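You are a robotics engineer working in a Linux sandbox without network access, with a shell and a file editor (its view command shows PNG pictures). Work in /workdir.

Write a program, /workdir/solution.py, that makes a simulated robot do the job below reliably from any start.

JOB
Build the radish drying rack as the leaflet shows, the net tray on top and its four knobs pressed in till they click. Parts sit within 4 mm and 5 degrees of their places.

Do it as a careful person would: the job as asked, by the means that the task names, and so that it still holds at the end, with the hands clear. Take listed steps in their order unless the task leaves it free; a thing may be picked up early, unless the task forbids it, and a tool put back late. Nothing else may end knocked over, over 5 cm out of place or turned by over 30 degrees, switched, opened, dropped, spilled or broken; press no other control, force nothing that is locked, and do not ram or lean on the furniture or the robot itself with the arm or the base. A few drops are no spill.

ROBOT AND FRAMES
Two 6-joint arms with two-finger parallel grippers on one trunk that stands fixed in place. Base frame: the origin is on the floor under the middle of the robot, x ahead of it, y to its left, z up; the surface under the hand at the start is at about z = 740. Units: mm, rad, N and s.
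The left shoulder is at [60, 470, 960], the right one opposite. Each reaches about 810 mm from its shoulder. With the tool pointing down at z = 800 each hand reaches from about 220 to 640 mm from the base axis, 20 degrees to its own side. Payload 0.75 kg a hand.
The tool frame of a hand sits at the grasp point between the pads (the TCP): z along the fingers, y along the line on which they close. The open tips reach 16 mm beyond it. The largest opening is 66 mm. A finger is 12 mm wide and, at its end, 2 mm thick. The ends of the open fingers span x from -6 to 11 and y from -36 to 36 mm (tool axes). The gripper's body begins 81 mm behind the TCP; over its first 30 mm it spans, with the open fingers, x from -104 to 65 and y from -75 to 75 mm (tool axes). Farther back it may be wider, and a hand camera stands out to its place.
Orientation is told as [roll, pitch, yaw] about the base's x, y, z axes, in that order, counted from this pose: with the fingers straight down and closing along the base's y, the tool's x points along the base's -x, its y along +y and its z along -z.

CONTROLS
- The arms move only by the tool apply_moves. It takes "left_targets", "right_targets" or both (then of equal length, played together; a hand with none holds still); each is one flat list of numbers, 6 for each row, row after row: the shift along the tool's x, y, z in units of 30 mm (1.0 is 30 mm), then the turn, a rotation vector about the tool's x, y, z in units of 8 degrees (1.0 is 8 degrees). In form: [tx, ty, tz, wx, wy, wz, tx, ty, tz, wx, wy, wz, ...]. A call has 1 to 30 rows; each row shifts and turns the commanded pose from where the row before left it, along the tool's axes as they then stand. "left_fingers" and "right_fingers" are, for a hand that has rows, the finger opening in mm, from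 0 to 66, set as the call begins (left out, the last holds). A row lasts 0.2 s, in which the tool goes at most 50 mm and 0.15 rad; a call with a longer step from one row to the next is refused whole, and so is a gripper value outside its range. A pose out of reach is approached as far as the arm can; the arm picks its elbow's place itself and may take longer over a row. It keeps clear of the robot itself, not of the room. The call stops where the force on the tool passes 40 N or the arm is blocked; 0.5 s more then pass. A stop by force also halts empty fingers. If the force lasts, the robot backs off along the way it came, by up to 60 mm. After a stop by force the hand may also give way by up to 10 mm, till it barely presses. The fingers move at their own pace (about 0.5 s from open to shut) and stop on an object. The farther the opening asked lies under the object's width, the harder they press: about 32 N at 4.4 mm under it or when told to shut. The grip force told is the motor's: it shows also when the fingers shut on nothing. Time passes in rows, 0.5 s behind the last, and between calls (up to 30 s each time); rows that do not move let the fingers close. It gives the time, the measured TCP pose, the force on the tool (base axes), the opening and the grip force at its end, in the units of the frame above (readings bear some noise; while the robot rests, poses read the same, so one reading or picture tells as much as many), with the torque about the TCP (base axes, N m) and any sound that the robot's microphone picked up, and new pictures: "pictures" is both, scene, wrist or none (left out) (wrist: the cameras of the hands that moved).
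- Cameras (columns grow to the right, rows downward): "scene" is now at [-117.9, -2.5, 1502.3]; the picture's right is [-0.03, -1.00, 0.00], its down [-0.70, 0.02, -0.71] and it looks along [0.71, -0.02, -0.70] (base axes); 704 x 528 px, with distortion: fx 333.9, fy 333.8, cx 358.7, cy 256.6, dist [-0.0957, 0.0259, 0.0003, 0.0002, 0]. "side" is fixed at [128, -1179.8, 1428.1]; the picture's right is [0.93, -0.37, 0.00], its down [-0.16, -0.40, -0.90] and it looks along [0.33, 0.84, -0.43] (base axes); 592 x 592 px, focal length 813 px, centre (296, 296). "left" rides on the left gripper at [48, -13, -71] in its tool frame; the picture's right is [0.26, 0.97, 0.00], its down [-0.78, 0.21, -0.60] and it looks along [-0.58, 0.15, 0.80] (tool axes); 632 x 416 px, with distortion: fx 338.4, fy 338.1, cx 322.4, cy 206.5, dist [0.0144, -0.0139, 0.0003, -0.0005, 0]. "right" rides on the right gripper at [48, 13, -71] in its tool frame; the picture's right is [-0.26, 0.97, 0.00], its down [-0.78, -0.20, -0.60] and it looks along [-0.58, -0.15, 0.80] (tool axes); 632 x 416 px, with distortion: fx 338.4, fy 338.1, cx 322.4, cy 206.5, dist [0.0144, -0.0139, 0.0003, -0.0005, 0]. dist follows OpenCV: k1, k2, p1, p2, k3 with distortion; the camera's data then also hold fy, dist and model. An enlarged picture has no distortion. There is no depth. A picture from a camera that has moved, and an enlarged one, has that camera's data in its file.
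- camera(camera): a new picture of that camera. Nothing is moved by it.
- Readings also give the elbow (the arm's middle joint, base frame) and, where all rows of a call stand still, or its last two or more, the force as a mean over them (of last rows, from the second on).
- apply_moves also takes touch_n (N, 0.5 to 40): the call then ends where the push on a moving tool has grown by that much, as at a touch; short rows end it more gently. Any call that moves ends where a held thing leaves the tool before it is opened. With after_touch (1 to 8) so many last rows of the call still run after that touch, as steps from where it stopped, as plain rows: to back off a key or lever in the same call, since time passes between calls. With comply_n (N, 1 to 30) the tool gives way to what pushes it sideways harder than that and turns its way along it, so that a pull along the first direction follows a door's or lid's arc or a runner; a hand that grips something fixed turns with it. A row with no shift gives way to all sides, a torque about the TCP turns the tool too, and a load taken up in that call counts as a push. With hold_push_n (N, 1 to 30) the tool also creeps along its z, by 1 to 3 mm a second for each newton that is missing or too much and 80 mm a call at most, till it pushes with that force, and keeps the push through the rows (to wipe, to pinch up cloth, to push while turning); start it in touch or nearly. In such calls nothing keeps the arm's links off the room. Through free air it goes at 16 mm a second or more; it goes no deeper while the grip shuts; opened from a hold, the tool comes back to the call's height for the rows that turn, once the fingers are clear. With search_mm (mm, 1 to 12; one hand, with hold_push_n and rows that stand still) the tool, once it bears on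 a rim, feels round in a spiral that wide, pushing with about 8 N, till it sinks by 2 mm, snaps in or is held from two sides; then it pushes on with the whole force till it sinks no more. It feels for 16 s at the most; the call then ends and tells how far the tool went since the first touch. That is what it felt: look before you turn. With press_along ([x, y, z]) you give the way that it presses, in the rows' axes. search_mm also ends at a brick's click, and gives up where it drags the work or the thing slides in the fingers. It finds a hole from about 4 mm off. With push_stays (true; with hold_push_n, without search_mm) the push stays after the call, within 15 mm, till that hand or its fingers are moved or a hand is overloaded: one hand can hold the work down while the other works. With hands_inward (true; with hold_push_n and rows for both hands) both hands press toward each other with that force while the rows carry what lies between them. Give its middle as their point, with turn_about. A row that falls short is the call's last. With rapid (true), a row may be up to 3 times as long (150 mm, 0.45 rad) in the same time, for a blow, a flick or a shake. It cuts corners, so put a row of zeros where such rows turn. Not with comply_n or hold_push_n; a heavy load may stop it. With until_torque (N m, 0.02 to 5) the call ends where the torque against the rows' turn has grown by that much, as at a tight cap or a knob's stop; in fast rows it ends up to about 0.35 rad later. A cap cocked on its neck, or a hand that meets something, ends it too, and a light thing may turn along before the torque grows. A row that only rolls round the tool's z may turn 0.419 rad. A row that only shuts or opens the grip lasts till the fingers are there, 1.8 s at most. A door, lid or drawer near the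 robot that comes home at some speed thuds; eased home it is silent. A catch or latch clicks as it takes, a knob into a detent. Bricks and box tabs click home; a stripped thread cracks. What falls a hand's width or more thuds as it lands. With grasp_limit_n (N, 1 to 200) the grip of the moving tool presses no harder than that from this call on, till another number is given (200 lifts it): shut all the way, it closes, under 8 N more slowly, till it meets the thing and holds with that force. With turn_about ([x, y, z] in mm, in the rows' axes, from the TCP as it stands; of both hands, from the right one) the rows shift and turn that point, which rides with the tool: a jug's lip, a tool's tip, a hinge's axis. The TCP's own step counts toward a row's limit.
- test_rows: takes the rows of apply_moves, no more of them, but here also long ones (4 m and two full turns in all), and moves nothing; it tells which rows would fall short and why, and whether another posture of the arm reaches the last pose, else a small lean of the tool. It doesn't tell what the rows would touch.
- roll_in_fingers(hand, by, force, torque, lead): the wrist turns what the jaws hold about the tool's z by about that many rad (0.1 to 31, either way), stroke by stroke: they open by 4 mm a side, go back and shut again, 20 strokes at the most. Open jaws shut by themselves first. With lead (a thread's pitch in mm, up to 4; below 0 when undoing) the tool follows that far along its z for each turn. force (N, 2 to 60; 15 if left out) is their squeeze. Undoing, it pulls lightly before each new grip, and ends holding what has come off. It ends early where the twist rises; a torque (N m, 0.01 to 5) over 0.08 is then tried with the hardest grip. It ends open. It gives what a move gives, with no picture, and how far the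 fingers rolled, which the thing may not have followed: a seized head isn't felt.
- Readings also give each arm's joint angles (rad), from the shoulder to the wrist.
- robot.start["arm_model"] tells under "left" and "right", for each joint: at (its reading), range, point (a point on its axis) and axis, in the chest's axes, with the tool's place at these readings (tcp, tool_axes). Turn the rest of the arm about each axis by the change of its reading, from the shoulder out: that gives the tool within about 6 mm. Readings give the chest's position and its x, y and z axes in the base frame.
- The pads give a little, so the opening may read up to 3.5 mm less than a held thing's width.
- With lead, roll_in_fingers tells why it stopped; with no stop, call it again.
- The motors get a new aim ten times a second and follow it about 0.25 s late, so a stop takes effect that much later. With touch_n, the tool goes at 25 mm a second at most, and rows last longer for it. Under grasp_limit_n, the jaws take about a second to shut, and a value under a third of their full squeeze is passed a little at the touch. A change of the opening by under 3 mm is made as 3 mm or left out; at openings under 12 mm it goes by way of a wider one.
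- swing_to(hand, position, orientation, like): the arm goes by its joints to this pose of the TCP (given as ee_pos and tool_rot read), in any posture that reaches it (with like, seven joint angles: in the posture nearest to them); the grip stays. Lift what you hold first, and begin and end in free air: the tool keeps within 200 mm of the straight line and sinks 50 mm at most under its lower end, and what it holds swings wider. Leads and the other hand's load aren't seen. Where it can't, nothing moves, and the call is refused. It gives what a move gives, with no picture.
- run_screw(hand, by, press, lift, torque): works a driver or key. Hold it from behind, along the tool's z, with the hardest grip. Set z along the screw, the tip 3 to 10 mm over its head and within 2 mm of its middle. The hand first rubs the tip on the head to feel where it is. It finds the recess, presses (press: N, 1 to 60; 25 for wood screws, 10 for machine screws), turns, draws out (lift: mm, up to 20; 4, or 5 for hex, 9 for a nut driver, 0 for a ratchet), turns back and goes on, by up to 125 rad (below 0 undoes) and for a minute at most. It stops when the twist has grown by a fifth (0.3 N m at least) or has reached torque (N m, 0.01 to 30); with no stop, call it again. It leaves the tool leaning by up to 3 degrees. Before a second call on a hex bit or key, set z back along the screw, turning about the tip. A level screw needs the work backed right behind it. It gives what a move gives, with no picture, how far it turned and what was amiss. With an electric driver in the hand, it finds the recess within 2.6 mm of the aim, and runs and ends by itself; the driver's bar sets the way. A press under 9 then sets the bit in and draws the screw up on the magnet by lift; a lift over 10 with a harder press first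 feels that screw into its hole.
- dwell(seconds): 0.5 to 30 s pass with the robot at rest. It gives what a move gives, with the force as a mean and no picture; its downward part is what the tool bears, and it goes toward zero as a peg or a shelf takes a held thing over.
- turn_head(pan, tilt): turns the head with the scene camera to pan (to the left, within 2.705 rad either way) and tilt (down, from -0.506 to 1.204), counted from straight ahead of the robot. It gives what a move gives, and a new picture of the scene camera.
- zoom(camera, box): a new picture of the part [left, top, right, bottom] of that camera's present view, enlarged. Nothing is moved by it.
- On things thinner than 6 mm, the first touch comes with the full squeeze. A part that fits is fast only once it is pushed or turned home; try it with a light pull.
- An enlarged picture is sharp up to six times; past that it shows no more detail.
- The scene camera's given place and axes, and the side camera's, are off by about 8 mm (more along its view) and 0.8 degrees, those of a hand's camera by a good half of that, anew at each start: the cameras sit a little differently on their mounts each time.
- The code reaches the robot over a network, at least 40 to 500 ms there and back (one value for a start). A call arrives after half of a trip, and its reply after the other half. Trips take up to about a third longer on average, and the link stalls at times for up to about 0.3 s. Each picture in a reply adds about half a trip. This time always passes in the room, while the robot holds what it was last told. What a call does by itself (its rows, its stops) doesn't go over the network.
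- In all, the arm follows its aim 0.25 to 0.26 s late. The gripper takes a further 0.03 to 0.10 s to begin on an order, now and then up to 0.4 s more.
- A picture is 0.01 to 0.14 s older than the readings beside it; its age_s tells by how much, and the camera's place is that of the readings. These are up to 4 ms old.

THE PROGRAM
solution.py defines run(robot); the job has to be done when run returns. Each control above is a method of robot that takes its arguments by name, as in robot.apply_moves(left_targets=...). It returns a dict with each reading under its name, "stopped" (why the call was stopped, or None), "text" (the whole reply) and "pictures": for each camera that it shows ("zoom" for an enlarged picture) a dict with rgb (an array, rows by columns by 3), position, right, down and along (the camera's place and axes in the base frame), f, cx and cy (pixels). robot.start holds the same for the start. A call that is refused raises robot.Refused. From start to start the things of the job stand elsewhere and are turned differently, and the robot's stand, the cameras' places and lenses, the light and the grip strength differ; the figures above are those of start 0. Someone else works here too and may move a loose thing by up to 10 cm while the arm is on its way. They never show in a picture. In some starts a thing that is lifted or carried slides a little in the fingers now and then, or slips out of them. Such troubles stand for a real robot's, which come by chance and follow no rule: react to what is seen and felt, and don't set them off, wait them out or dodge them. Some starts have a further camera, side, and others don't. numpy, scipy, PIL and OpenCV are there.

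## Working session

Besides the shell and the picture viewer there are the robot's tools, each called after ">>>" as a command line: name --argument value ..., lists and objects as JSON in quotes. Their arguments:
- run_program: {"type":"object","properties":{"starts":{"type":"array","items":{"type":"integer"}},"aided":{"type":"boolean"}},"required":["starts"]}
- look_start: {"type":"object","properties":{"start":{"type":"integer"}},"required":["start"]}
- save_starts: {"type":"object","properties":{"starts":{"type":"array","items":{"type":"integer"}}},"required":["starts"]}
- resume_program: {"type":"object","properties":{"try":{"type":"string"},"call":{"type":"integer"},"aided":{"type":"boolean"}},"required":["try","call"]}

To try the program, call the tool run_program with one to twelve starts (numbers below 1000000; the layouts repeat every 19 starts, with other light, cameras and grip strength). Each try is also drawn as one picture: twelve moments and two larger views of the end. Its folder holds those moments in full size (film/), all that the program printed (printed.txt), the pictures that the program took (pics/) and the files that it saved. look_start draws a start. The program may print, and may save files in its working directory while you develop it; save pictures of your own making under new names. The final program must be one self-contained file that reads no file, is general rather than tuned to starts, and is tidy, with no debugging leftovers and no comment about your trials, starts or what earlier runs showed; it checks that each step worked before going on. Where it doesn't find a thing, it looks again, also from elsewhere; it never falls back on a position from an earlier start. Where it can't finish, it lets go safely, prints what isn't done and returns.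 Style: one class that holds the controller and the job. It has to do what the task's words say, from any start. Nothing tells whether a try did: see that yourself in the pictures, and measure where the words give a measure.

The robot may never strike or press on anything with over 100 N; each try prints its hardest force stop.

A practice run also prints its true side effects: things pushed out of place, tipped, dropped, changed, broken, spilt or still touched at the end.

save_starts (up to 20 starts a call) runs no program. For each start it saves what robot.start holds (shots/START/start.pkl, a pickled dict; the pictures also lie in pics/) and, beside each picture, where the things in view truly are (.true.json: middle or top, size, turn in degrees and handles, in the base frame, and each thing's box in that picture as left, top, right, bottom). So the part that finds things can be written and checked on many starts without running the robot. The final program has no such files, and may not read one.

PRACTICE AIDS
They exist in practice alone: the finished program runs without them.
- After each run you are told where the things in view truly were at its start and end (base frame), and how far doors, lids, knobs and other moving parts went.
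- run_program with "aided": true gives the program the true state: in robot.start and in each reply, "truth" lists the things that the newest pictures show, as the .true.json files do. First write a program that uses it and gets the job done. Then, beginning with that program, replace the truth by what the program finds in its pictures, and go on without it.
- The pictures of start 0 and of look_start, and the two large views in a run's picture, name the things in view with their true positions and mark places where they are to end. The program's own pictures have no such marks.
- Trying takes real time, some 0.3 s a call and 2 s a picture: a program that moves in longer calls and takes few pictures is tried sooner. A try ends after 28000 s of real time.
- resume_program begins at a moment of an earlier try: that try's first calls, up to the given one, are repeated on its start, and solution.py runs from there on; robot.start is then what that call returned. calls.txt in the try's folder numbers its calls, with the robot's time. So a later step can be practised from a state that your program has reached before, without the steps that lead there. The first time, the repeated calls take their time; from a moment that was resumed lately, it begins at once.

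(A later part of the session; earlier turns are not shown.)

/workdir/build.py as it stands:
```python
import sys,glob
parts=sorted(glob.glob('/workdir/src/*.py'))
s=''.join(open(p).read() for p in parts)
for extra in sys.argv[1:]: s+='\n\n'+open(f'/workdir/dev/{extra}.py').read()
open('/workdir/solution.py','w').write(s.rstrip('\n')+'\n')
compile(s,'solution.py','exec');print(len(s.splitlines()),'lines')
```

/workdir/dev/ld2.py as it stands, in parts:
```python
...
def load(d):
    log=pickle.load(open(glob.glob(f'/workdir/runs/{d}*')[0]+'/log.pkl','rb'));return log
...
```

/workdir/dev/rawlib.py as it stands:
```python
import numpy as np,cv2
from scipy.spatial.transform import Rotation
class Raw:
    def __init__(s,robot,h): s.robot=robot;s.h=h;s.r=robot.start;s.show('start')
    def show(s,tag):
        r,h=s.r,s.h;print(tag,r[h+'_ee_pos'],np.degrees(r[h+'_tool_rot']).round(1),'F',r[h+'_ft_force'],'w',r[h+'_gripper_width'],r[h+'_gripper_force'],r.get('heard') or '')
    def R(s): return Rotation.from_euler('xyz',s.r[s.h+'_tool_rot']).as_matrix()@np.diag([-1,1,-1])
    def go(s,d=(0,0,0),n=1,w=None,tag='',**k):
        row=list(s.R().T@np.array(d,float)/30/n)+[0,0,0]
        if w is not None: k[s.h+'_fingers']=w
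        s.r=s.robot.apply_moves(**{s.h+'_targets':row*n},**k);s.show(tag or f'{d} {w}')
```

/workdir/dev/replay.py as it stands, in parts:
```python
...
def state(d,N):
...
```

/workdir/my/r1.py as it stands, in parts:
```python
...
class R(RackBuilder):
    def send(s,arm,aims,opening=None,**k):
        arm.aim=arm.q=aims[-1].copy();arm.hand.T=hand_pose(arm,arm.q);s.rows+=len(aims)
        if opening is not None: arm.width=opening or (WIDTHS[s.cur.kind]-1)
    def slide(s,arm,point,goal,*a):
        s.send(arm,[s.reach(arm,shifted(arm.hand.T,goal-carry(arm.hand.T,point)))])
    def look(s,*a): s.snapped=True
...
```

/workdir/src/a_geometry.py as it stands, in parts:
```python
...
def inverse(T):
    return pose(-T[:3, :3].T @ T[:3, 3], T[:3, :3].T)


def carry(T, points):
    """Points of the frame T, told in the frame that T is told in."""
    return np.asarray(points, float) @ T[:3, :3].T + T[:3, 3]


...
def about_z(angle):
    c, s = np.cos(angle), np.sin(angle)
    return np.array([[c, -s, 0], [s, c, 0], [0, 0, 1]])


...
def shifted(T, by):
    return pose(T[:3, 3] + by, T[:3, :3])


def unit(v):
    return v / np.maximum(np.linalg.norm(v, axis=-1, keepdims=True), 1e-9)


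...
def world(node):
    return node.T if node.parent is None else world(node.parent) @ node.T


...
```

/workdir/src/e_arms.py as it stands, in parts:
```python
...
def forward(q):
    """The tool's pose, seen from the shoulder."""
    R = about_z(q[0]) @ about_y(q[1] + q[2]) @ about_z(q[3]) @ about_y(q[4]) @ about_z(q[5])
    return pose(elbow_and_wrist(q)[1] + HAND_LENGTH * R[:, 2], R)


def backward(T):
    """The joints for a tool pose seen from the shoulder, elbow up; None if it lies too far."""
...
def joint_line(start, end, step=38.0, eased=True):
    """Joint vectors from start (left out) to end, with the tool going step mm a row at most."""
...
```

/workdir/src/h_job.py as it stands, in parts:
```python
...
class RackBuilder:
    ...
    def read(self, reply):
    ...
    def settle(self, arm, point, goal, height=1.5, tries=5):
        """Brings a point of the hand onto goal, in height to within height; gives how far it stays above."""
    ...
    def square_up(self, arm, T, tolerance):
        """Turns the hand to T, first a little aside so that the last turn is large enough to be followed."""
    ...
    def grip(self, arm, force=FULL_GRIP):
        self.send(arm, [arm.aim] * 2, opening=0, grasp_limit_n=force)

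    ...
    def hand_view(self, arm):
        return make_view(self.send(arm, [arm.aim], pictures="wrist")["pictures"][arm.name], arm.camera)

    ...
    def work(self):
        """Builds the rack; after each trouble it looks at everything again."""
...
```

>>> resume_program --try "037_start45" --call 206 --aided true

```text
start 45: the program ran to its end; ended at 359 s after 11 calls; force stops 0; side effects: none; picture: runs/038_start45/film.png
truly, at the start (base frame, mm): drip tray middle [498.0, 20.0, 756.0], turned -73.0 degrees; slatted tray middle [492.0, 481.0, 756.0], turned -138.0 degrees; net tray middle [548.0, -322.0, 756.0], turned 175.0 degrees; bamboo post middle [428.0, 213.0, 785.0], turned -85.0 degrees; bamboo post middle [436.0, -167.0, 785.0], turned -90.0 degrees; bamboo post middle [475.0, 217.0, 785.0], turned -85.0 degrees; bamboo post middle [484.0, -167.0, 785.0], turned -90.0 degrees; bamboo post middle [523.0, 220.0, 785.0], turned -85.0 degrees; bamboo post middle [532.0, -167.0, 785.0], turned -90.0 degrees; bamboo post middle [571.0, 224.0, 785.0], turned -85.0 degrees; bamboo post middle [580.0, -167.0, 785.0], turned -90.0 degrees; corner knob middle [349.0, 36.0, 752.0], turned -54.0 degrees; corner knob middle [311.0, -253.0, 752.0], turned 125.0 degrees; corner knob middle [342.0, 265.0, 752.0], turned 12.0 degrees; corner knob middle [677.0, -108.0, 752.0], turned -157.0 degrees; peg board middle [452.0, 215.0, 748.0], turned -85.0 degrees
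truly, at the end (base frame, mm): drip tray middle [464.0, 13.0, 756.0], turned -90.0 degrees; slatted tray middle [492.0, 481.0, 756.0], turned -138.0 degrees; net tray middle [548.0, -322.0, 756.0], turned 175.0 degrees; bamboo post middle [663.0, 116.0, 750.0], turned 12.0 degrees; bamboo post middle [437.0, -167.0, 785.0], turned -90.0 degrees; bamboo post middle [429.0, 86.0, 766.0], turned -128.0 degrees; bamboo post middle [485.0, -167.0, 785.0], turned -90.0 degrees; bamboo post middle [524.0, 221.0, 785.0], turned -85.0 degrees; bamboo post middle [533.0, -167.0, 785.0], turned -90.0 degrees; bamboo post middle [571.0, 225.0, 785.0], turned -85.0 degrees; bamboo post middle [711.0, -92.0, 752.0], turned -77.0 degrees; corner knob middle [319.0, 102.0, 752.0], turned 2.0 degrees; corner knob middle [311.0, -253.0, 752.0], turned 125.0 degrees; corner knob middle [342.0, 265.0, 752.0], turned 12.0 degrees; corner knob middle [689.0, -125.0, 752.0], turned -64.0 degrees; peg board middle [461.0, -167.0, 748.0], turned -90.0 degrees
start [542.2, -103.3, 810.8] [  0.5 -15.4  32.1] F [4.8, 2.1, 2.4] w 18.3 3.8 
None None [([468.0, 9.0, 756.0], 0, -88.0), ([532.0, 121.0, 801.0], 0, -87.0), ([437.0, -167.0, 785.0], 0, -90.0)]
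(0, 0, 0) 37.3 [541.6, -104.4, 811.4] [  0.3 -15.   32.1] F [-1.5, -0.7, -0.5] w 37.2 0.1 
None None [([463.0, 13.0, 756.0], 0, -89.0), ([593.0, 102.0, 752.0], 93, -66.0), ([437.0, -167.0, 785.0], 0, -90.0)]
None None [([464.0, 14.0, 756.0], 0, -89.0), ([603.0, 104.0, 750.0], 91, 11.0), ([437.0, -167.0, 785.0], 0, -90.0)]
None None [([464.0, 14.0, 756.0], 0, -90.0), ([613.0, 106.0, 750.0], 90, 12.0), ([437.0, -167.0, 785.0], 0, -90.0)]
None None [([464.0, 13.0, 756.0], 0, -90.0), ([621.0, 108.0, 750.0], 90, 12.0), ([437.0, -167.0, 785.0], 0, -90.0)]
None None [([464.0, 13.0, 756.0], 0, -90.0), ([629.0, 109.0, 750.0], 90, -168.0), ([437.0, -167.0, 785.0], 0, -90.0)]
None None [([464.0, 13.0, 756.0], 0, -90.0), ([638.0, 111.0, 750.0], 90, -168.0), ([437.0, -167.0, 785.0], 0, -90.0)]
None None [([464.0, 13.0, 756.0], 0, -90.0), ([645.0, 113.0, 750.0], 90, -168.0), ([437.0, -167.0, 785.0], 0, -90.0)]
None None [([464.0, 13.0, 756.0], 0, -90.0), ([653.0, 114.0, 750.0], 90, 12.0), ([437.0, -167.0, 785.0], 0, -90.0)]
None None [([464.0, 13.0, 756.0], 0, -90.0), ([659.0, 115.0, 750.0], 90, 12.0), ([437.0, -167.0, 785.0], 0, -90.0)]
```

```bash
cd /workdir && cat > dev/e2.py <<'E'
rng=np.random.default_rng(1)
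class Done(BaseException): pass
class E(X):
    trials=0
    def clear_site(s): return False
    def loose(s,kind): return [t for t in super().loose(kind) if t.parent is not None]
    def true_post(s,arm,seat,T):
        s.hand_view(arm);p=carry(world(seat)@T,29*UP)
        c=[t for t in s.robot.truth if 'post' in t['name'] and np.linalg.norm(np.array(t['centre'])[:2]-p[:2])<30 and abs(t['centre'][2]-801)<12]
        tr=[t for t in s.robot.truth if 'drip' in t['name']]
        return (c[0] if c else None),(tr[0]['centre'] if tr else None)
    def release(s,arm,seat,T):
        thing=arm.held
        if thing.kind!='post' or seat is None: return super().release(arm,seat,T)
        G=inverse(world(seat))@world(seat)@T@inverse(thing.T);arm.held=None;thing.parent,thing.T=seat,T;tag='first'
        while True:
            a,tr=s.true_post(arm,seat,T);F=arm.force;P=arm.hand.T;n=len(s.robot.log)
            r=s.send(arm,[arm.aim]*2,opening=37);Ft=P[:3,:3].T@(F-arm.force);d=P[:3,:3].T@(arm.hand.T[:3,3]-P[:3,3]);Fz=(F-arm.force)[2]
            s.send(arm,[arm.aim]*3)
            b,tr2=s.true_post(arm,seat,T);s.trials+=1
            heard=any('thud' in str(x[2].get('heard')) for x in s.robot.log[n:])
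            ok=b is not None and b['centre'][2]==801 and b['tilt']<4
            say('TRIAL',n,tag,'tilt',a and a['tilt'],'z',a and a['centre'][2],'dF',_r(Ft[:2]),f'{Fz:.1f}','d',_r(d),'->',b and (b['tilt'],b['yaw']-(a or b)['yaw']),'tray',np.subtract(tr2,tr)[:2] if tr and tr2 else '','THUD' if heard else '','' if ok else 'POP')
            if s.trials>=90: raise Done
            if not ok:
                s.slide(arm,TCP,carry(arm.hand.T,-BACK_OFF*UP),10);raise RuntimeError('pop')
            s.look(arm,seat)
            H=world(seat)@G;s.slide(arm,TCP,H[:3,3]+5*UP,7);s.square_up(arm,shifted(H,5*UP),0.7);s.settle(arm,TCP,H[:3,3],1.0,3);s.grip(arm)
            ang=rng.integers(4)*np.pi/2;m=rng.choice([0,4,8]);p=rng.choice([0,0,6,14]);light=rng.random()<0.4
            v=unit(arm.hand.T[:3,0]*(1,1,0));dv=about_z(ang)@v*m-p*UP
            aim=backward(shifted(forward(arm.aim),dv));s.send(arm,joint_line(arm.aim,aim,5,False));arm.way=np.sign(arm.aim-arm.q)
            if light: s.grip(arm,3)
            tag=f'ang {np.degrees(ang):3.0f} m {m} p {p:2d} L{int(light)}'
def run(robot):
    st=pickle.load(open('/workdir/runs/037_start45/state_109.pkl','rb'))
    rb=Log(robot);x=E(rb);x.__dict__.update(st);x.robot=rb;x.read(robot.start)
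    try: x.work()
    except Done: pass
    except Exception: say(traceback.format_exc());print(traceback.format_exc())
E
sed -n '/^\[10[0-9] /p' runs/037_start45/dbg.txt | cut -c1-150; python - <<'E'
import sys;sys.path.insert(0,'/workdir/dev')
import replay
st=replay.state('037_start45',107);print(st.keys(),st['surveyed'],st['arms'][0].held)
E
```

```text
[107 233s] survey {} net tray 540,-324,0; slatted tray 488,481,0; drip tray 461,8,0; board 452,-168,0; board 446,214,0; knob 341,268,12; knob 301,-250
[107 233s] MOVE post 421.7 212.6 756.0 -> 526.0 120.1 772.0 left cost 1.0 tilt-in-hand 18
[109 247s]   look l post rel 1.2 0.1 0.7 moved 0.8 0.4 -0.0 a=0.97/76 all=0.87/203 
[109 247s]     square n=0 off 0.1 0.6 0.8
dict_keys(['arms', 'head', 'head_picture', 'lens', 'things', 'fence', 'table', 'awkward', 'clicked', 'snapped', 'site', 'surveyed', 'calibrated', 'step', 'setbacks']) True None
```

```bash
cd /workdir && sed -i 's/state_109/state_107/' dev/e2.py && python build.py dbg w e2
```

```text
2086 lines
```

>>> resume_program --try "037_start45" --call 107 --aided true

```text
start 45: the program ran to its end; ended at 1190 s after 759 calls; force stops 0; side effects: rack knob2 on the floor; picture: runs/039_start45/film.png
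truly, at the start (base frame, mm): drip tray middle [498.0, 20.0, 756.0], turned -73.0 degrees; slatted tray middle [492.0, 481.0, 756.0], turned -138.0 degrees; net tray middle [548.0, -322.0, 756.0], turned 175.0 degrees; bamboo post middle [428.0, 213.0, 785.0], turned -85.0 degrees; bamboo post middle [436.0, -167.0, 785.0], turned -90.0 degrees; bamboo post middle [475.0, 217.0, 785.0], turned -85.0 degrees; bamboo post middle [484.0, -167.0, 785.0], turned -90.0 degrees; bamboo post middle [523.0, 220.0, 785.0], turned -85.0 degrees; bamboo post middle [532.0, -167.0, 785.0], turned -90.0 degrees; bamboo post middle [571.0, 224.0, 785.0], turned -85.0 degrees; bamboo post middle [580.0, -167.0, 785.0], turned -90.0 degrees; corner knob middle [349.0, 36.0, 752.0], turned -54.0 degrees; corner knob middle [311.0, -253.0, 752.0], turned 125.0 degrees; corner knob middle [342.0, 265.0, 752.0], turned 12.0 degrees; corner knob middle [677.0, -108.0, 752.0], turned -157.0 degrees; peg board middle [452.0, 215.0, 748.0], turned -85.0 degrees
truly, at the end (base frame, mm): drip tray middle [488.0, 20.0, 756.0], turned -101.0 degrees; slatted tray middle [492.0, 481.0, 756.0], turned -138.0 degrees; net tray middle [548.0, -322.0, 756.0], turned 175.0 degrees; bamboo post middle [661.0, 61.0, 749.0], turned -98.0 degrees; bamboo post middle [528.0, -112.0, 805.0], turned -70.0 degrees; bamboo post middle [526.0, 171.0, 750.0], turned 63.0 degrees; bamboo post middle [485.0, -167.0, 785.0], turned -90.0 degrees; bamboo post middle [609.0, 67.0, 750.0], turned -166.0 degrees; bamboo post middle [533.0, -167.0, 785.0], turned -90.0 degrees; bamboo post middle [271.0, 274.0, 749.0], turned -116.0 degrees; bamboo post middle [437.0, 135.0, 805.0], turned -100.0 degrees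; corner knob middle [319.0, 102.0, 752.0], turned 2.0 degrees; corner knob middle [311.0, -253.0, 752.0], turned 125.0 degrees; corner knob middle [157.0, 565.0, 12.0], turned 27.0 degrees; corner knob middle [677.0, -108.0, 752.0], turned -157.0 degrees
Not done: lower posts, slatted tray, upper posts, net tray, knobs (pop).
```

```bash
cd /workdir && grep "TRIAL\|!!!\|Error" runs/039_start45/dbg.txt | sed 's/TRIAL //' | cut -c1-130
```

```text
32 first tilt 1 z 801.0 dF -3.7 -0.4 3.0 d 2.3 -0.5 1.3 -> (0, 0.0) tray [0. 0.]  
45 ang  90 m 4 p 14 L1 tilt 1 z 801.0 dF 1.4 2.2 0.8 d 0.9 -4.3 0.9 -> (0, 0.0) tray [0. 0.]  
57 ang 270 m 8 p 14 L1 tilt 1 z 801.0 dF -0.2 -0.4 1.6 d 2.4 6.5 2.0 -> (0, 0.0) tray [0. 0.]  
69 ang 270 m 4 p  0 L0 tilt 0 z 801.0 dF -1.9 -0.9 2.4 d 0.0 1.3 0.2 -> (0, 0.0) tray [0. 0.]  
81 ang 270 m 4 p  6 L1 tilt 0 z 801.0 dF -5.2 -0.8 3.9 d 0.8 2.7 0.2 -> (0, 0.0) tray [0. 0.]  
93 ang 270 m 8 p 14 L1 tilt 1 z 801.0 dF -1.6 -2.1 2.4 d 4.0 9.2 3.9 -> (0, 0.0) tray [0. 0.]  
106 ang 180 m 4 p 14 L1 tilt 0 z 801.0 dF -0.1 -0.2 1.6 d 0.2 0.1 0.8 -> (0, 0.0) tray [0. 0.]  
115 ang   0 m 4 p 14 L0 tilt 3 z 801.0 dF -2.3 -0.4 12.3 d 7.4 -0.1 7.6 -> (0, 0.0) tray [0. 0.]  
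125 ang   0 m 8 p  0 L1 tilt 3 z 801.0 dF -2.6 -0.4 2.2 d 1.0 0.1 0.6 -> None tray [1. 1.] THUD POP
[128 366s] !!! pop < release<leave<leave<move<move<fill_corner<advance
172 first tilt 1 z 801.0 dF -3.3 -0.5 2.6 d 3.1 -0.6 2.1 -> (0, 0.0) tray [0. 0.]  
186 ang   0 m 8 p  0 L0 tilt 1 z 801.0 dF -4.3 0.2 1.9 d 2.4 0.2 1.2 -> (0, 0.0) tray [0. 0.]  
199 ang  90 m 0 p 14 L0 tilt 0 z 801.0 dF -0.4 -1.1 9.7 d 4.7 0.2 5.6 -> (0, 0.0) tray [0. 0.]  
211 ang   0 m 8 p  0 L1 tilt 6 z 802.0 dF -1.8 1.3 1.2 d 1.4 -0.2 -0.0 -> None tray [1. 1.]  POP
[214 472s] !!! pop < release<leave<leave<move<move<fill_corner<advance
254 first tilt 0 z 801.0 dF -4.6 0.8 2.6 d 1.6 -0.2 0.1 -> (0, 0.0) tray [0. 0.]  
266 ang 180 m 8 p  0 L0 tilt 0 z 803.0 dF 1.4 0.7 0.7 d -0.9 0.3 -0.2 -> (0, 0.0) tray [0. 0.]  
278 ang  90 m 4 p  0 L0 tilt 1 z 801.0 dF 1.9 1.0 -0.9 d 0.2 -4.4 0.2 -> (0, 0.0) tray [0. 0.]  
292 ang   0 m 4 p 14 L0 tilt 0 z 801.0 dF -1.9 -0.3 12.8 d 4.9 -0.6 6.3 -> (0, 0.0) tray [0. 0.]  
302 ang 270 m 8 p  0 L0 tilt 0 z 801.0 dF -0.4 -1.8 0.6 d -1.0 10.0 0.1 -> (1, 0.0) tray [0. 0.]  
314 ang   0 m 8 p  0 L1 tilt 2 z 801.0 dF -2.6 -0.2 1.8 d 0.7 0.1 0.1 -> None tray [3. 1.]  POP
[317 598s] !!! pop < release<leave<leave<move<move<fill_corner<advance
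370 first tilt 0 z 801.0 dF -2.8 0.9 3.6 d 4.4 -0.9 3.7 -> (0, 0.0) tray [0. 0.]  
382 ang  90 m 4 p 14 L0 tilt 0 z 801.0 dF 2.0 1.4 10.1 d 6.0 -2.8 7.5 -> (0, 0.0) tray [ 0. -1.]  
393 ang 270 m 8 p  0 L0 tilt 0 z 801.0 dF 1.4 -1.2 2.7 d 0.0 6.3 0.4 -> (0, 0.0) tray [0. 0.]  
405 ang 180 m 4 p  6 L0 tilt 0 z 801.0 dF 4.7 0.1 7.3 d 2.2 0.0 4.8 -> (0, 0.0) tray [0. 0.]  
417 ang 180 m 0 p  0 L0 tilt 0 z 801.0 dF 2.4 -1.3 -0.3 d -0.3 0.7 0.1 -> (0, 0.0) tray [0. 0.]  
432 ang   0 m 8 p 14 L1 tilt 4 z 802.0 dF -4.0 0.0 1.8 d 2.8 -1.0 2.0 -> None tray [ 3. -2.]  POP
[435 762s] !!! pop < release<leave<leave<move<move<fill_corner<advance
491 first tilt 0 z 801.0 dF -3.8 0.7 4.2 d -0.8 -0.1 -0.1 -> (0, 0.0) tray [0. 0.]  
504 ang 270 m 4 p 14 L1 tilt 1 z 801.0 dF 1.2 -0.7 2.8 d -0.1 -0.2 0.1 -> (0, 0.0) tray [0. 0.]  
516 ang  90 m 0 p  0 L0 tilt 1 z 801.0 dF 4.4 0.4 -1.4 d -0.2 -0.5 0.1 -> (0, 0.0) tray [0. 0.]  
529 ang 270 m 8 p 14 L0 tilt 0 z 801.0 dF 0.5 -1.6 5.8 d 0.1 0.3 0.2 -> (0, 0.0) tray [0. 0.]  
540 ang 180 m 0 p 14 L0 tilt 0 z 801.0 dF -2.0 -1.9 9.5 d -0.1 0.0 0.1 -> (0, 0.0) tray [0. 0.]  
551 ang   0 m 0 p  6 L0 tilt 0 z 801.0 dF -1.6 0.6 0.1 d -1.7 -0.0 -0.5 -> (0, 0.0) tray [0. 0.]  
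563 ang 270 m 0 p  0 L0 tilt 1 z 801.0 dF -1.0 -1.2 -0.5 d 0.9 0.0 -0.1 -> (0, 0.0) tray [0. 0.]  
572 ang   0 m 8 p 14 L0 tilt 1 z 801.0 dF -8.6 0.2 8.2 d -0.2 0.5 0.2 -> (0, 0.0) tray [0. 0.]  
583 ang 270 m 0 p  0 L0 tilt 0 z 801.0 dF 0.3 0.4 0.4 d 0.0 -0.0 0.0 -> (0, 0.0) tray [0. 0.]  
597 ang  90 m 8 p  0 L0 tilt 1 z 801.0 dF 0.9 1.2 0.7 d 0.8 -6.8 1.9 -> (0, 0.0) tray [0. 0.]  
608 ang 270 m 0 p  0 L0 tilt 0 z 801.0 dF -2.3 1.6 3.3 d 0.1 0.2 0.0 -> (0, 0.0) tray [0. 0.]  
619 ang 180 m 8 p 14 L0 tilt 0 z 801.0 dF 1.0 -1.9 4.3 d 0.1 0.5 0.1 -> (0, 0.0) tray [0. 0.]  
[623 1003s] !!! the right arm cannot reach < reach<square_up<square_up<release<leave<leave<move
698 first tilt 0 z 801.0 dF 1.2 -0.9 4.8 d 0.5 0.2 1.8 -> (0, 0.0) tray [0. 0.]  
709 ang   0 m 4 p  0 L0 tilt 0 z 801.0 dF -2.9 -0.9 6.5 d 0.1 0.3 1.0 -> (0, 0.0) tray [0. 0.]  
720 ang   0 m 8 p  0 L0 tilt 1 z 801.0 dF -7.8 -1.8 4.2 d 1.0 0.5 1.6 -> (0, 0.0) tray [0. 0.]  
732 ang  90 m 0 p 14 L1 tilt 0 z 801.0 dF -0.0 -0.6 1.2 d 1.5 0.4 2.8 -> (0, 0.0) tray [0. 0.]  
744 ang 270 m 0 p  0 L1 tilt 0 z 801.0 dF -4.2 -2.0 3.0 d 0.1 -0.5 -0.0 -> (0, 0.0) tray [0. 0.]  
755 ang   0 m 8 p  6 L1 tilt 4 z 802.0 dF -0.4 0.1 1.9 d 4.0 0.8 3.1 -> (21, 5.0) tray [-1.  0.]  POP
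[758 1184s] !!! pop < release<leave<leave<move<move<fill_corner<advance
```

```bash
cd /workdir && cat > dev/e1.py <<'E'
def run(robot):
    for h in ('left','right'):
        r=robot.camera(camera=h);print([(t['centre'],t['tilt'],t['foot_top_z']) for t in r.get('truth',[]) if 'post' in t['name'] and t['centre'][2]>790])
E
cat dev/rawlib.py dev/e1.py > solution.py
```

```text
(no output)
```

>>> resume_program --try "033_start57" --call 169 --aided true

```text
start 57: the program ran to its end; ended at 333 s after 2 calls; force stops 0; side effects: rack post0 is still touched; picture: runs/040_start57/film.png
truly, at the start (base frame, mm): drip tray middle [574.0, 85.0, 756.0], turned -15.0 degrees; slatted tray middle [491.0, 512.0, 756.0], turned 179.0 degrees; net tray middle [468.0, -360.0, 756.0], turned 138.0 degrees; bamboo post middle [538.0, 327.0, 785.0], turned -77.0 degrees; bamboo post middle [500.0, -123.0, 785.0], turned -81.0 degrees; bamboo post middle [585.0, 338.0, 785.0], turned -77.0 degrees; bamboo post middle [548.0, -116.0, 785.0], turned -81.0 degrees; bamboo post middle [632.0, 348.0, 785.0], turned -77.0 degrees; bamboo post middle [595.0, -109.0, 785.0], turned -81.0 degrees; bamboo post middle [679.0, 359.0, 785.0], turned -77.0 degrees; bamboo post middle [643.0, -102.0, 785.0], turned -81.0 degrees; corner knob middle [377.0, 154.0, 752.0], turned 60.0 degrees; corner knob middle [396.0, 19.0, 752.0], turned -104.0 degrees; corner knob middle [388.0, 69.0, 752.0], turned -1.0 degrees; corner knob middle [313.0, -167.0, 752.0], turned -12.0 degrees; peg board middle [561.0, 332.0, 748.0], turned -77.0 degrees
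truly, at the end (base frame, mm): drip tray middle [520.0, 91.0, 756.0], turned -102.0 degrees; slatted tray middle [491.0, 512.0, 756.0], turned 179.0 degrees; net tray middle [468.0, -360.0, 756.0], turned 138.0 degrees; bamboo post middle [611.0, 182.0, 801.0], turned -87.0 degrees; bamboo post middle [500.0, -123.0, 785.0], turned -81.0 degrees; bamboo post middle [585.0, 338.0, 785.0], turned -77.0 degrees; bamboo post middle [548.0, -116.0, 785.0], turned -81.0 degrees; bamboo post middle [631.0, 348.0, 785.0], turned -77.0 degrees; bamboo post middle [595.0, -109.0, 785.0], turned -81.0 degrees; bamboo post middle [678.0, 359.0, 785.0], turned -77.0 degrees; bamboo post middle [643.0, -102.0, 785.0], turned -81.0 degrees; corner knob middle [299.0, 136.0, 752.0], turned -90.0 degrees; corner knob middle [300.0, -68.0, 752.0], turned 90.0 degrees; corner knob middle [388.0, 69.0, 752.0], turned -1.0 degrees; corner knob middle [313.0, -167.0, 752.0], turned -12.0 degrees; peg board middle [561.0, 332.0, 748.0], turned -77.0 degrees
[([611.0, 182.0, 801.0], 2, [760.0, 843.0])]
[([611.0, 182.0, 801.0], 2, [760.0, 843.0])]
```

>>> resume_program --try "026_start38" --call 317 --aided true

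```text
start 38: the program ran to its end; ended at 519 s after 2 calls; force stops 0; side effects: rack post1 is still touched; picture: runs/041_start38/film.png
truly, at the start (base frame, mm): drip tray middle [574.0, 85.0, 756.0], turned -15.0 degrees; slatted tray middle [491.0, 512.0, 756.0], turned 179.0 degrees; net tray middle [468.0, -359.0, 756.0], turned 138.0 degrees; bamboo post middle [538.0, 327.0, 785.0], turned -77.0 degrees; bamboo post middle [500.0, -123.0, 785.0], turned -81.0 degrees; bamboo post middle [585.0, 338.0, 785.0], turned -77.0 degrees; bamboo post middle [548.0, -116.0, 785.0], turned -81.0 degrees; bamboo post middle [632.0, 348.0, 785.0], turned -77.0 degrees; bamboo post middle [595.0, -109.0, 785.0], turned -81.0 degrees; bamboo post middle [678.0, 359.0, 785.0], turned -77.0 degrees; bamboo post middle [643.0, -101.0, 785.0], turned -81.0 degrees; corner knob middle [376.0, 154.0, 752.0], turned 60.0 degrees; corner knob middle [396.0, 19.0, 752.0], turned -104.0 degrees; corner knob middle [388.0, 70.0, 752.0], turned -1.0 degrees; corner knob middle [313.0, -167.0, 752.0], turned -12.0 degrees; peg board middle [524.0, -119.0, 748.0], turned -81.0 degrees
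truly, at the end (base frame, mm): drip tray middle [474.0, 88.0, 756.0], turned -122.0 degrees; slatted tray middle [491.0, 512.0, 756.0], turned 179.0 degrees; net tray middle [468.0, -359.0, 756.0], turned 138.0 degrees; bamboo post middle [590.0, 145.0, 801.0], turned -92.0 degrees; bamboo post middle [474.0, -40.0, 801.0], turned -76.0 degrees; bamboo post middle [475.0, 218.0, 801.0], turned -80.0 degrees; bamboo post middle [546.0, -117.0, 785.0], turned -81.0 degrees; bamboo post middle [628.0, 350.0, 785.0], turned -77.0 degrees; bamboo post middle [593.0, -109.0, 785.0], turned -81.0 degrees; bamboo post middle [675.0, 360.0, 785.0], turned -77.0 degrees; bamboo post middle [641.0, -101.0, 785.0], turned -80.0 degrees; corner knob middle [345.0, 214.0, 752.0], turned 79.0 degrees; corner knob middle [302.0, -70.0, 752.0], turned -91.0 degrees; corner knob middle [301.0, 136.0, 752.0], turned -90.0 degrees; corner knob middle [313.0, -167.0, 752.0], turned -12.0 degrees; peg board middle [522.0, -121.0, 748.0], turned -81.0 degrees
[([590.0, 146.0, 801.0], 0, [760.0, 842.0]), ([474.0, -40.0, 801.0], 2, [760.0, 843.0]), ([475.0, 218.0, 801.0], 0, [760.0, 842.0])]
[([590.0, 145.0, 801.0], 0, [760.0, 842.0]), ([474.0, -40.0, 801.0], 2, [760.0, 843.0]), ([475.0, 218.0, 801.0], 0, [760.0, 842.0])]
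```

```bash
cd /workdir && cat > my/i1.py <<'E'
import sys,re,glob
for pat in sys.argv[1:]:
  for d in sorted(glob.glob(f'/workdir/runs/{pat}*')):
    print(d[-12:]);cur=None
    for l in open(d+'/dbg.txt'):
        if 'MOVE' in l: cur=l.split('MOVE ')[1].split();post=cur[0]=='post';row=[];on=False;tag=f'{cur[8][0]}{cur[-1]}'
        if not cur or not post: continue
        if 'look' in l and 'tray' in l:
            m=re.search(r'rel (\S+) (\S+) (\S+)',l)
            if on: row.append('rel(%s,%s,%s)'%m.groups())
            on=True
        elif on and 'square' in l: row.append('sq'+l.split('n=')[1].split()[0])
        elif on and 'settle' in l:
            m=re.search(r'n=(\d+) off (\S+) (\S+) (\S+) F (\S+) (\S+) (\S+)',l);n,x,y,z,fx,fy,fz=map(float,m.groups());row.append(f'{n:.0f}:{(x*x+y*y)**.5:.1f}/{z:+.1f}/{fz:.0f}')
        elif on and ' lower ' in l: w=l.split();print(w[0][1:],tag,*row,w[3][0],w[7],w[8]);row=[];on=False
E
python my/i1.py 033 037
```

```text
/033_start57
169 l18 sq0 4:0.5/-0.7/1 3:1.1/-0.3/2 1:0.3/-0.3/1 3:0.1/-0.7/-0 3:0.1/-0.3/2 rel(0.1,0.4,-0.7) 2:0.3/+0.4/6 T 1.2 0.7
204 l18 sq0 1:0.7/-0.8/1 2:0.4/+0.5/1 1:0.4/-0.4/0 3:0.4/+0.4/1 2:0.3/+0.2/3 rel(0.3,-0.2,-0.1) 2:0.7/+0.8/1 T 0.0 0.5
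230 l18 sq0 1:0.4/-0.7/1 1:0.6/+0.7/2 1:0.7/-0.4/2 1:0.3/-0.4/0 1:0.6/-0.2/1 rel(-0.6,0.1,-0.1) 2:1.3/+1.2/10 T -0.0 -0.7
261 r34 sq2 3:0.7/+1.5/-1 2:0.2/+0.1/2 1:0.3/+0.2/1 2:0.5/-0.5/0 1:0.6/-0.1/2 rel(-0.7,0.0,0.2) 2:0.8/+0.6/2 T 0.0 -0.8
292 r18 sq0 1:0.2/+0.2/2 1:0.5/+0.4/2 3:0.4/-1.1/1 3:1.2/+0.0/-0 2:0.4/+0.0/0 rel(0.3,0.8,0.5) 2:1.0/+1.5/5 T -0.2 0.2
/033_start65
96 l18 sq1 5:0.7/-1.6/1 2:0.5/-0.7/0 1:0.5/+0.4/2 1:0.6/-0.1/0 2:0.6/-0.2/1 rel(-0.2,-0.3,-0.4) 2:0.7/+1.9/5 T 0.2 0.3
127 l18 sq1 3:0.7/+0.1/-0 2:0.5/-0.7/0 1:0.4/-0.0/0 2:0.6/-0.5/-1 1:0.6/+0.5/-1 rel(0.1,0.2,0.1) 2:0.4/+1.1/5 T -0.3 -0.6
165 r26 sq1 2:0.7/-0.8/-1 3:1.3/-2.0/0 3:0.9/-0.3/0 3:0.6/+0.1/0 3:0.8/-0.1/-0 rel(0.5,-1.1,-0.8) F -1.2 2.4
177 r26 sq0 1:0.3/+0.7/-1 1:0.5/+0.1/0 2:0.2/-0.2/1 1:0.4/+0.5/0 1:0.1/-0.6/2 rel(-0.2,-0.3,-0.6) 2:1.8/+1.8/5 T 0.6 -1.0
203 r18 sq0 1:0.5/-0.6/1 3:0.7/-1.4/1 1:0.4/-0.7/1 1:0.5/+0.1/1 1:0.0/+0.3/1 rel(-0.1,-0.0,0.3) 2:0.3/+0.9/4 T -0.7 1.0
284 l18 sq0 4:0.1/+0.8/-1 2:0.2/-0.2/2 2:0.5/-0.3/1 2:0.2/-0.0/0 1:0.2/+0.6/-0 rel(-0.7,0.3,-0.6) 2:0.0/-0.3/-1 T 0.7 0.9
309 l18 sq1 1:0.4/-0.0/0 1:0.4/-0.2/1 1:0.2/+0.3/1 1:0.3/-0.1/2 1:0.2/+0.0/2 rel(0.8,-0.0,0.6) 0:0.0/+0.7/2 T -0.2 -0.2
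343 r26 sq0 5:0.4/-0.1/-0 3:0.3/-1.1/-1 3:0.3/+0.4/-1 3:0.6/-0.3/-1 1:0.4/-0.3/2 rel(0.4,-0.3,-0.2) 1:0.2/+0.7/1 T -0.5 0.1
376 r34 sq0 5:1.5/+1.5/-0 2:0.4/-0.6/2 3:0.9/-1.2/0 3:0.3/-0.1/-1 2:0.5/+0.1/0 rel(-0.4,0.2,0.1) 1:0.4/-0.4/1 T -0.1 -0.7
/037_start39
201 l18 sq2 1:0.6/+0.6/0 2:0.7/+0.8/3 1:0.7/-0.0/1 1:0.3/-0.2/2 1:0.4/-0.0/5 rel(-0.2,-0.1,-0.0) 4:1.1/+0.0/5 T 0.2 -0.9
234 l18 sq0 1:0.4/-0.3/1 1:0.5/+0.2/1 3:0.7/-1.1/1 3:0.8/-0.0/1 2:0.4/+0.3/2 rel(-0.1,0.0,-0.1) 4:0.7/-0.4/3 T 0.1 -1.4
289 l18 sq0 2:0.7/-0.7/1 1:0.6/+0.5/2 3:0.2/+0.1/1 3:0.5/-1.3/1 1:0.2/+0.2/1 rel(-0.4,0.5,0.2) 2:0.6/-0.4/4 T 0.6 1.3
329 l26 sq4 3:0.3/+0.2/0 3:2.8/+2.8/10 3:2.0/-1.4/18 3:1.2/-0.6/-3 2:0.2/+0.0/-1 rel(3.1,-5.1,-0.1) F -1.1 -3.3
347 l26 sq1 2:0.7/+0.6/-0 3:0.9/-0.9/1 1:0.6/+0.1/1 1:0.5/+0.3/1 3:1.4/+0.3/1 rel(0.4,0.8,0.2) 2:0.6/+0.6/1 T -0.2 1.1
403 r34 sq2 3:0.2/-0.7/0 1:0.1/+0.1/1 2:0.4/+0.1/1 3:0.8/-0.9/0 3:0.4/-1.7/6 rel(-0.7,-1.5,-0.7) 2:0.5/+0.2/4 T -0.1 -0.6
433 r18 sq2 1:0.3/+0.3/-0 1:0.6/-0.1/1 3:0.8/+1.3/1 1:0.7/-0.6/0 1:0.4/-0.1/1 rel(-0.1,0.2,-0.2) 2:0.5/+0.4/4 T 0.3 -1.5
462 r18 sq1 2:0.1/-0.3/1 1:0.1/-0.2/2 1:0.4/-0.5/1 1:0.2/+0.1/1 1:0.2/-0.6/1 rel(0.3,0.1,-0.7) 4:0.3/-0.5/3 T 0.8 -1.0
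491 r18 sq0 4:0.3/-0.2/0 1:0.5/+0.5/1 1:0.5/-0.6/1 1:0.1/+0.3/0 1:0.3/+0.3/2 rel(0.3,-0.2,0.3) 3:0.4/+0.0/4 T 0.6 -1.1
/037_start45
135 l18 sq1 4:0.7/-0.1/0 3:0.9/-2.5/-0 2:0.1/-0.6/0 1:0.1/+0.2/-0 1:0.7/+0.5/1 rel(0.0,0.1,0.1) 2:0.1/+0.1/3 T 0.3 0.2
169 l18 sq0 5:2.3/-1.0/0 3:0.9/+0.9/4 3:0.6/-0.0/1 1:0.4/-0.2/2 1:0.7/+0.2/3 rel(-0.6,0.5,0.6) 1:0.2/+1.5/4 T 0.4 0.8
206 r18 sq1 5:0.8/-1.4/-0 3:0.9/+0.6/-1 2:0.1/-0.3/0 3:0.1/-0.1/0 1:0.6/+0.7/1 rel(0.2,0.0,-0.0) 1:0.5/+0.4/4 T -0.3 0.9
299 l18 sq0 5:0.7/+0.8/-1 1:0.4/+0.2/0 1:0.6/-0.1/1 3:0.1/+0.0/0 1:0.1/+0.0/5 rel(-0.0,-0.1,-0.1) 4:0.8/+0.5/3 T -0.5 -0.6
334 l57 sq1 3:0.2/-1.1/1 2:0.3/+0.3/2 1:0.4/+0.7/1 1:0.5/-0.1/1 3:0.8/+0.2/5 rel(-0.6,0.3,0.3) 2:0.3/+0.8/5 T 0.5 -0.6Traceback (most recent call last):
  File "/workdir/my/i1.py", line 10, in <module>
    if on: row.append('rel(%s,%s,%s)'%m.groups())
                                      ^^^^^^^^
AttributeError: 'NoneType' object has no attribute 'groups'
```

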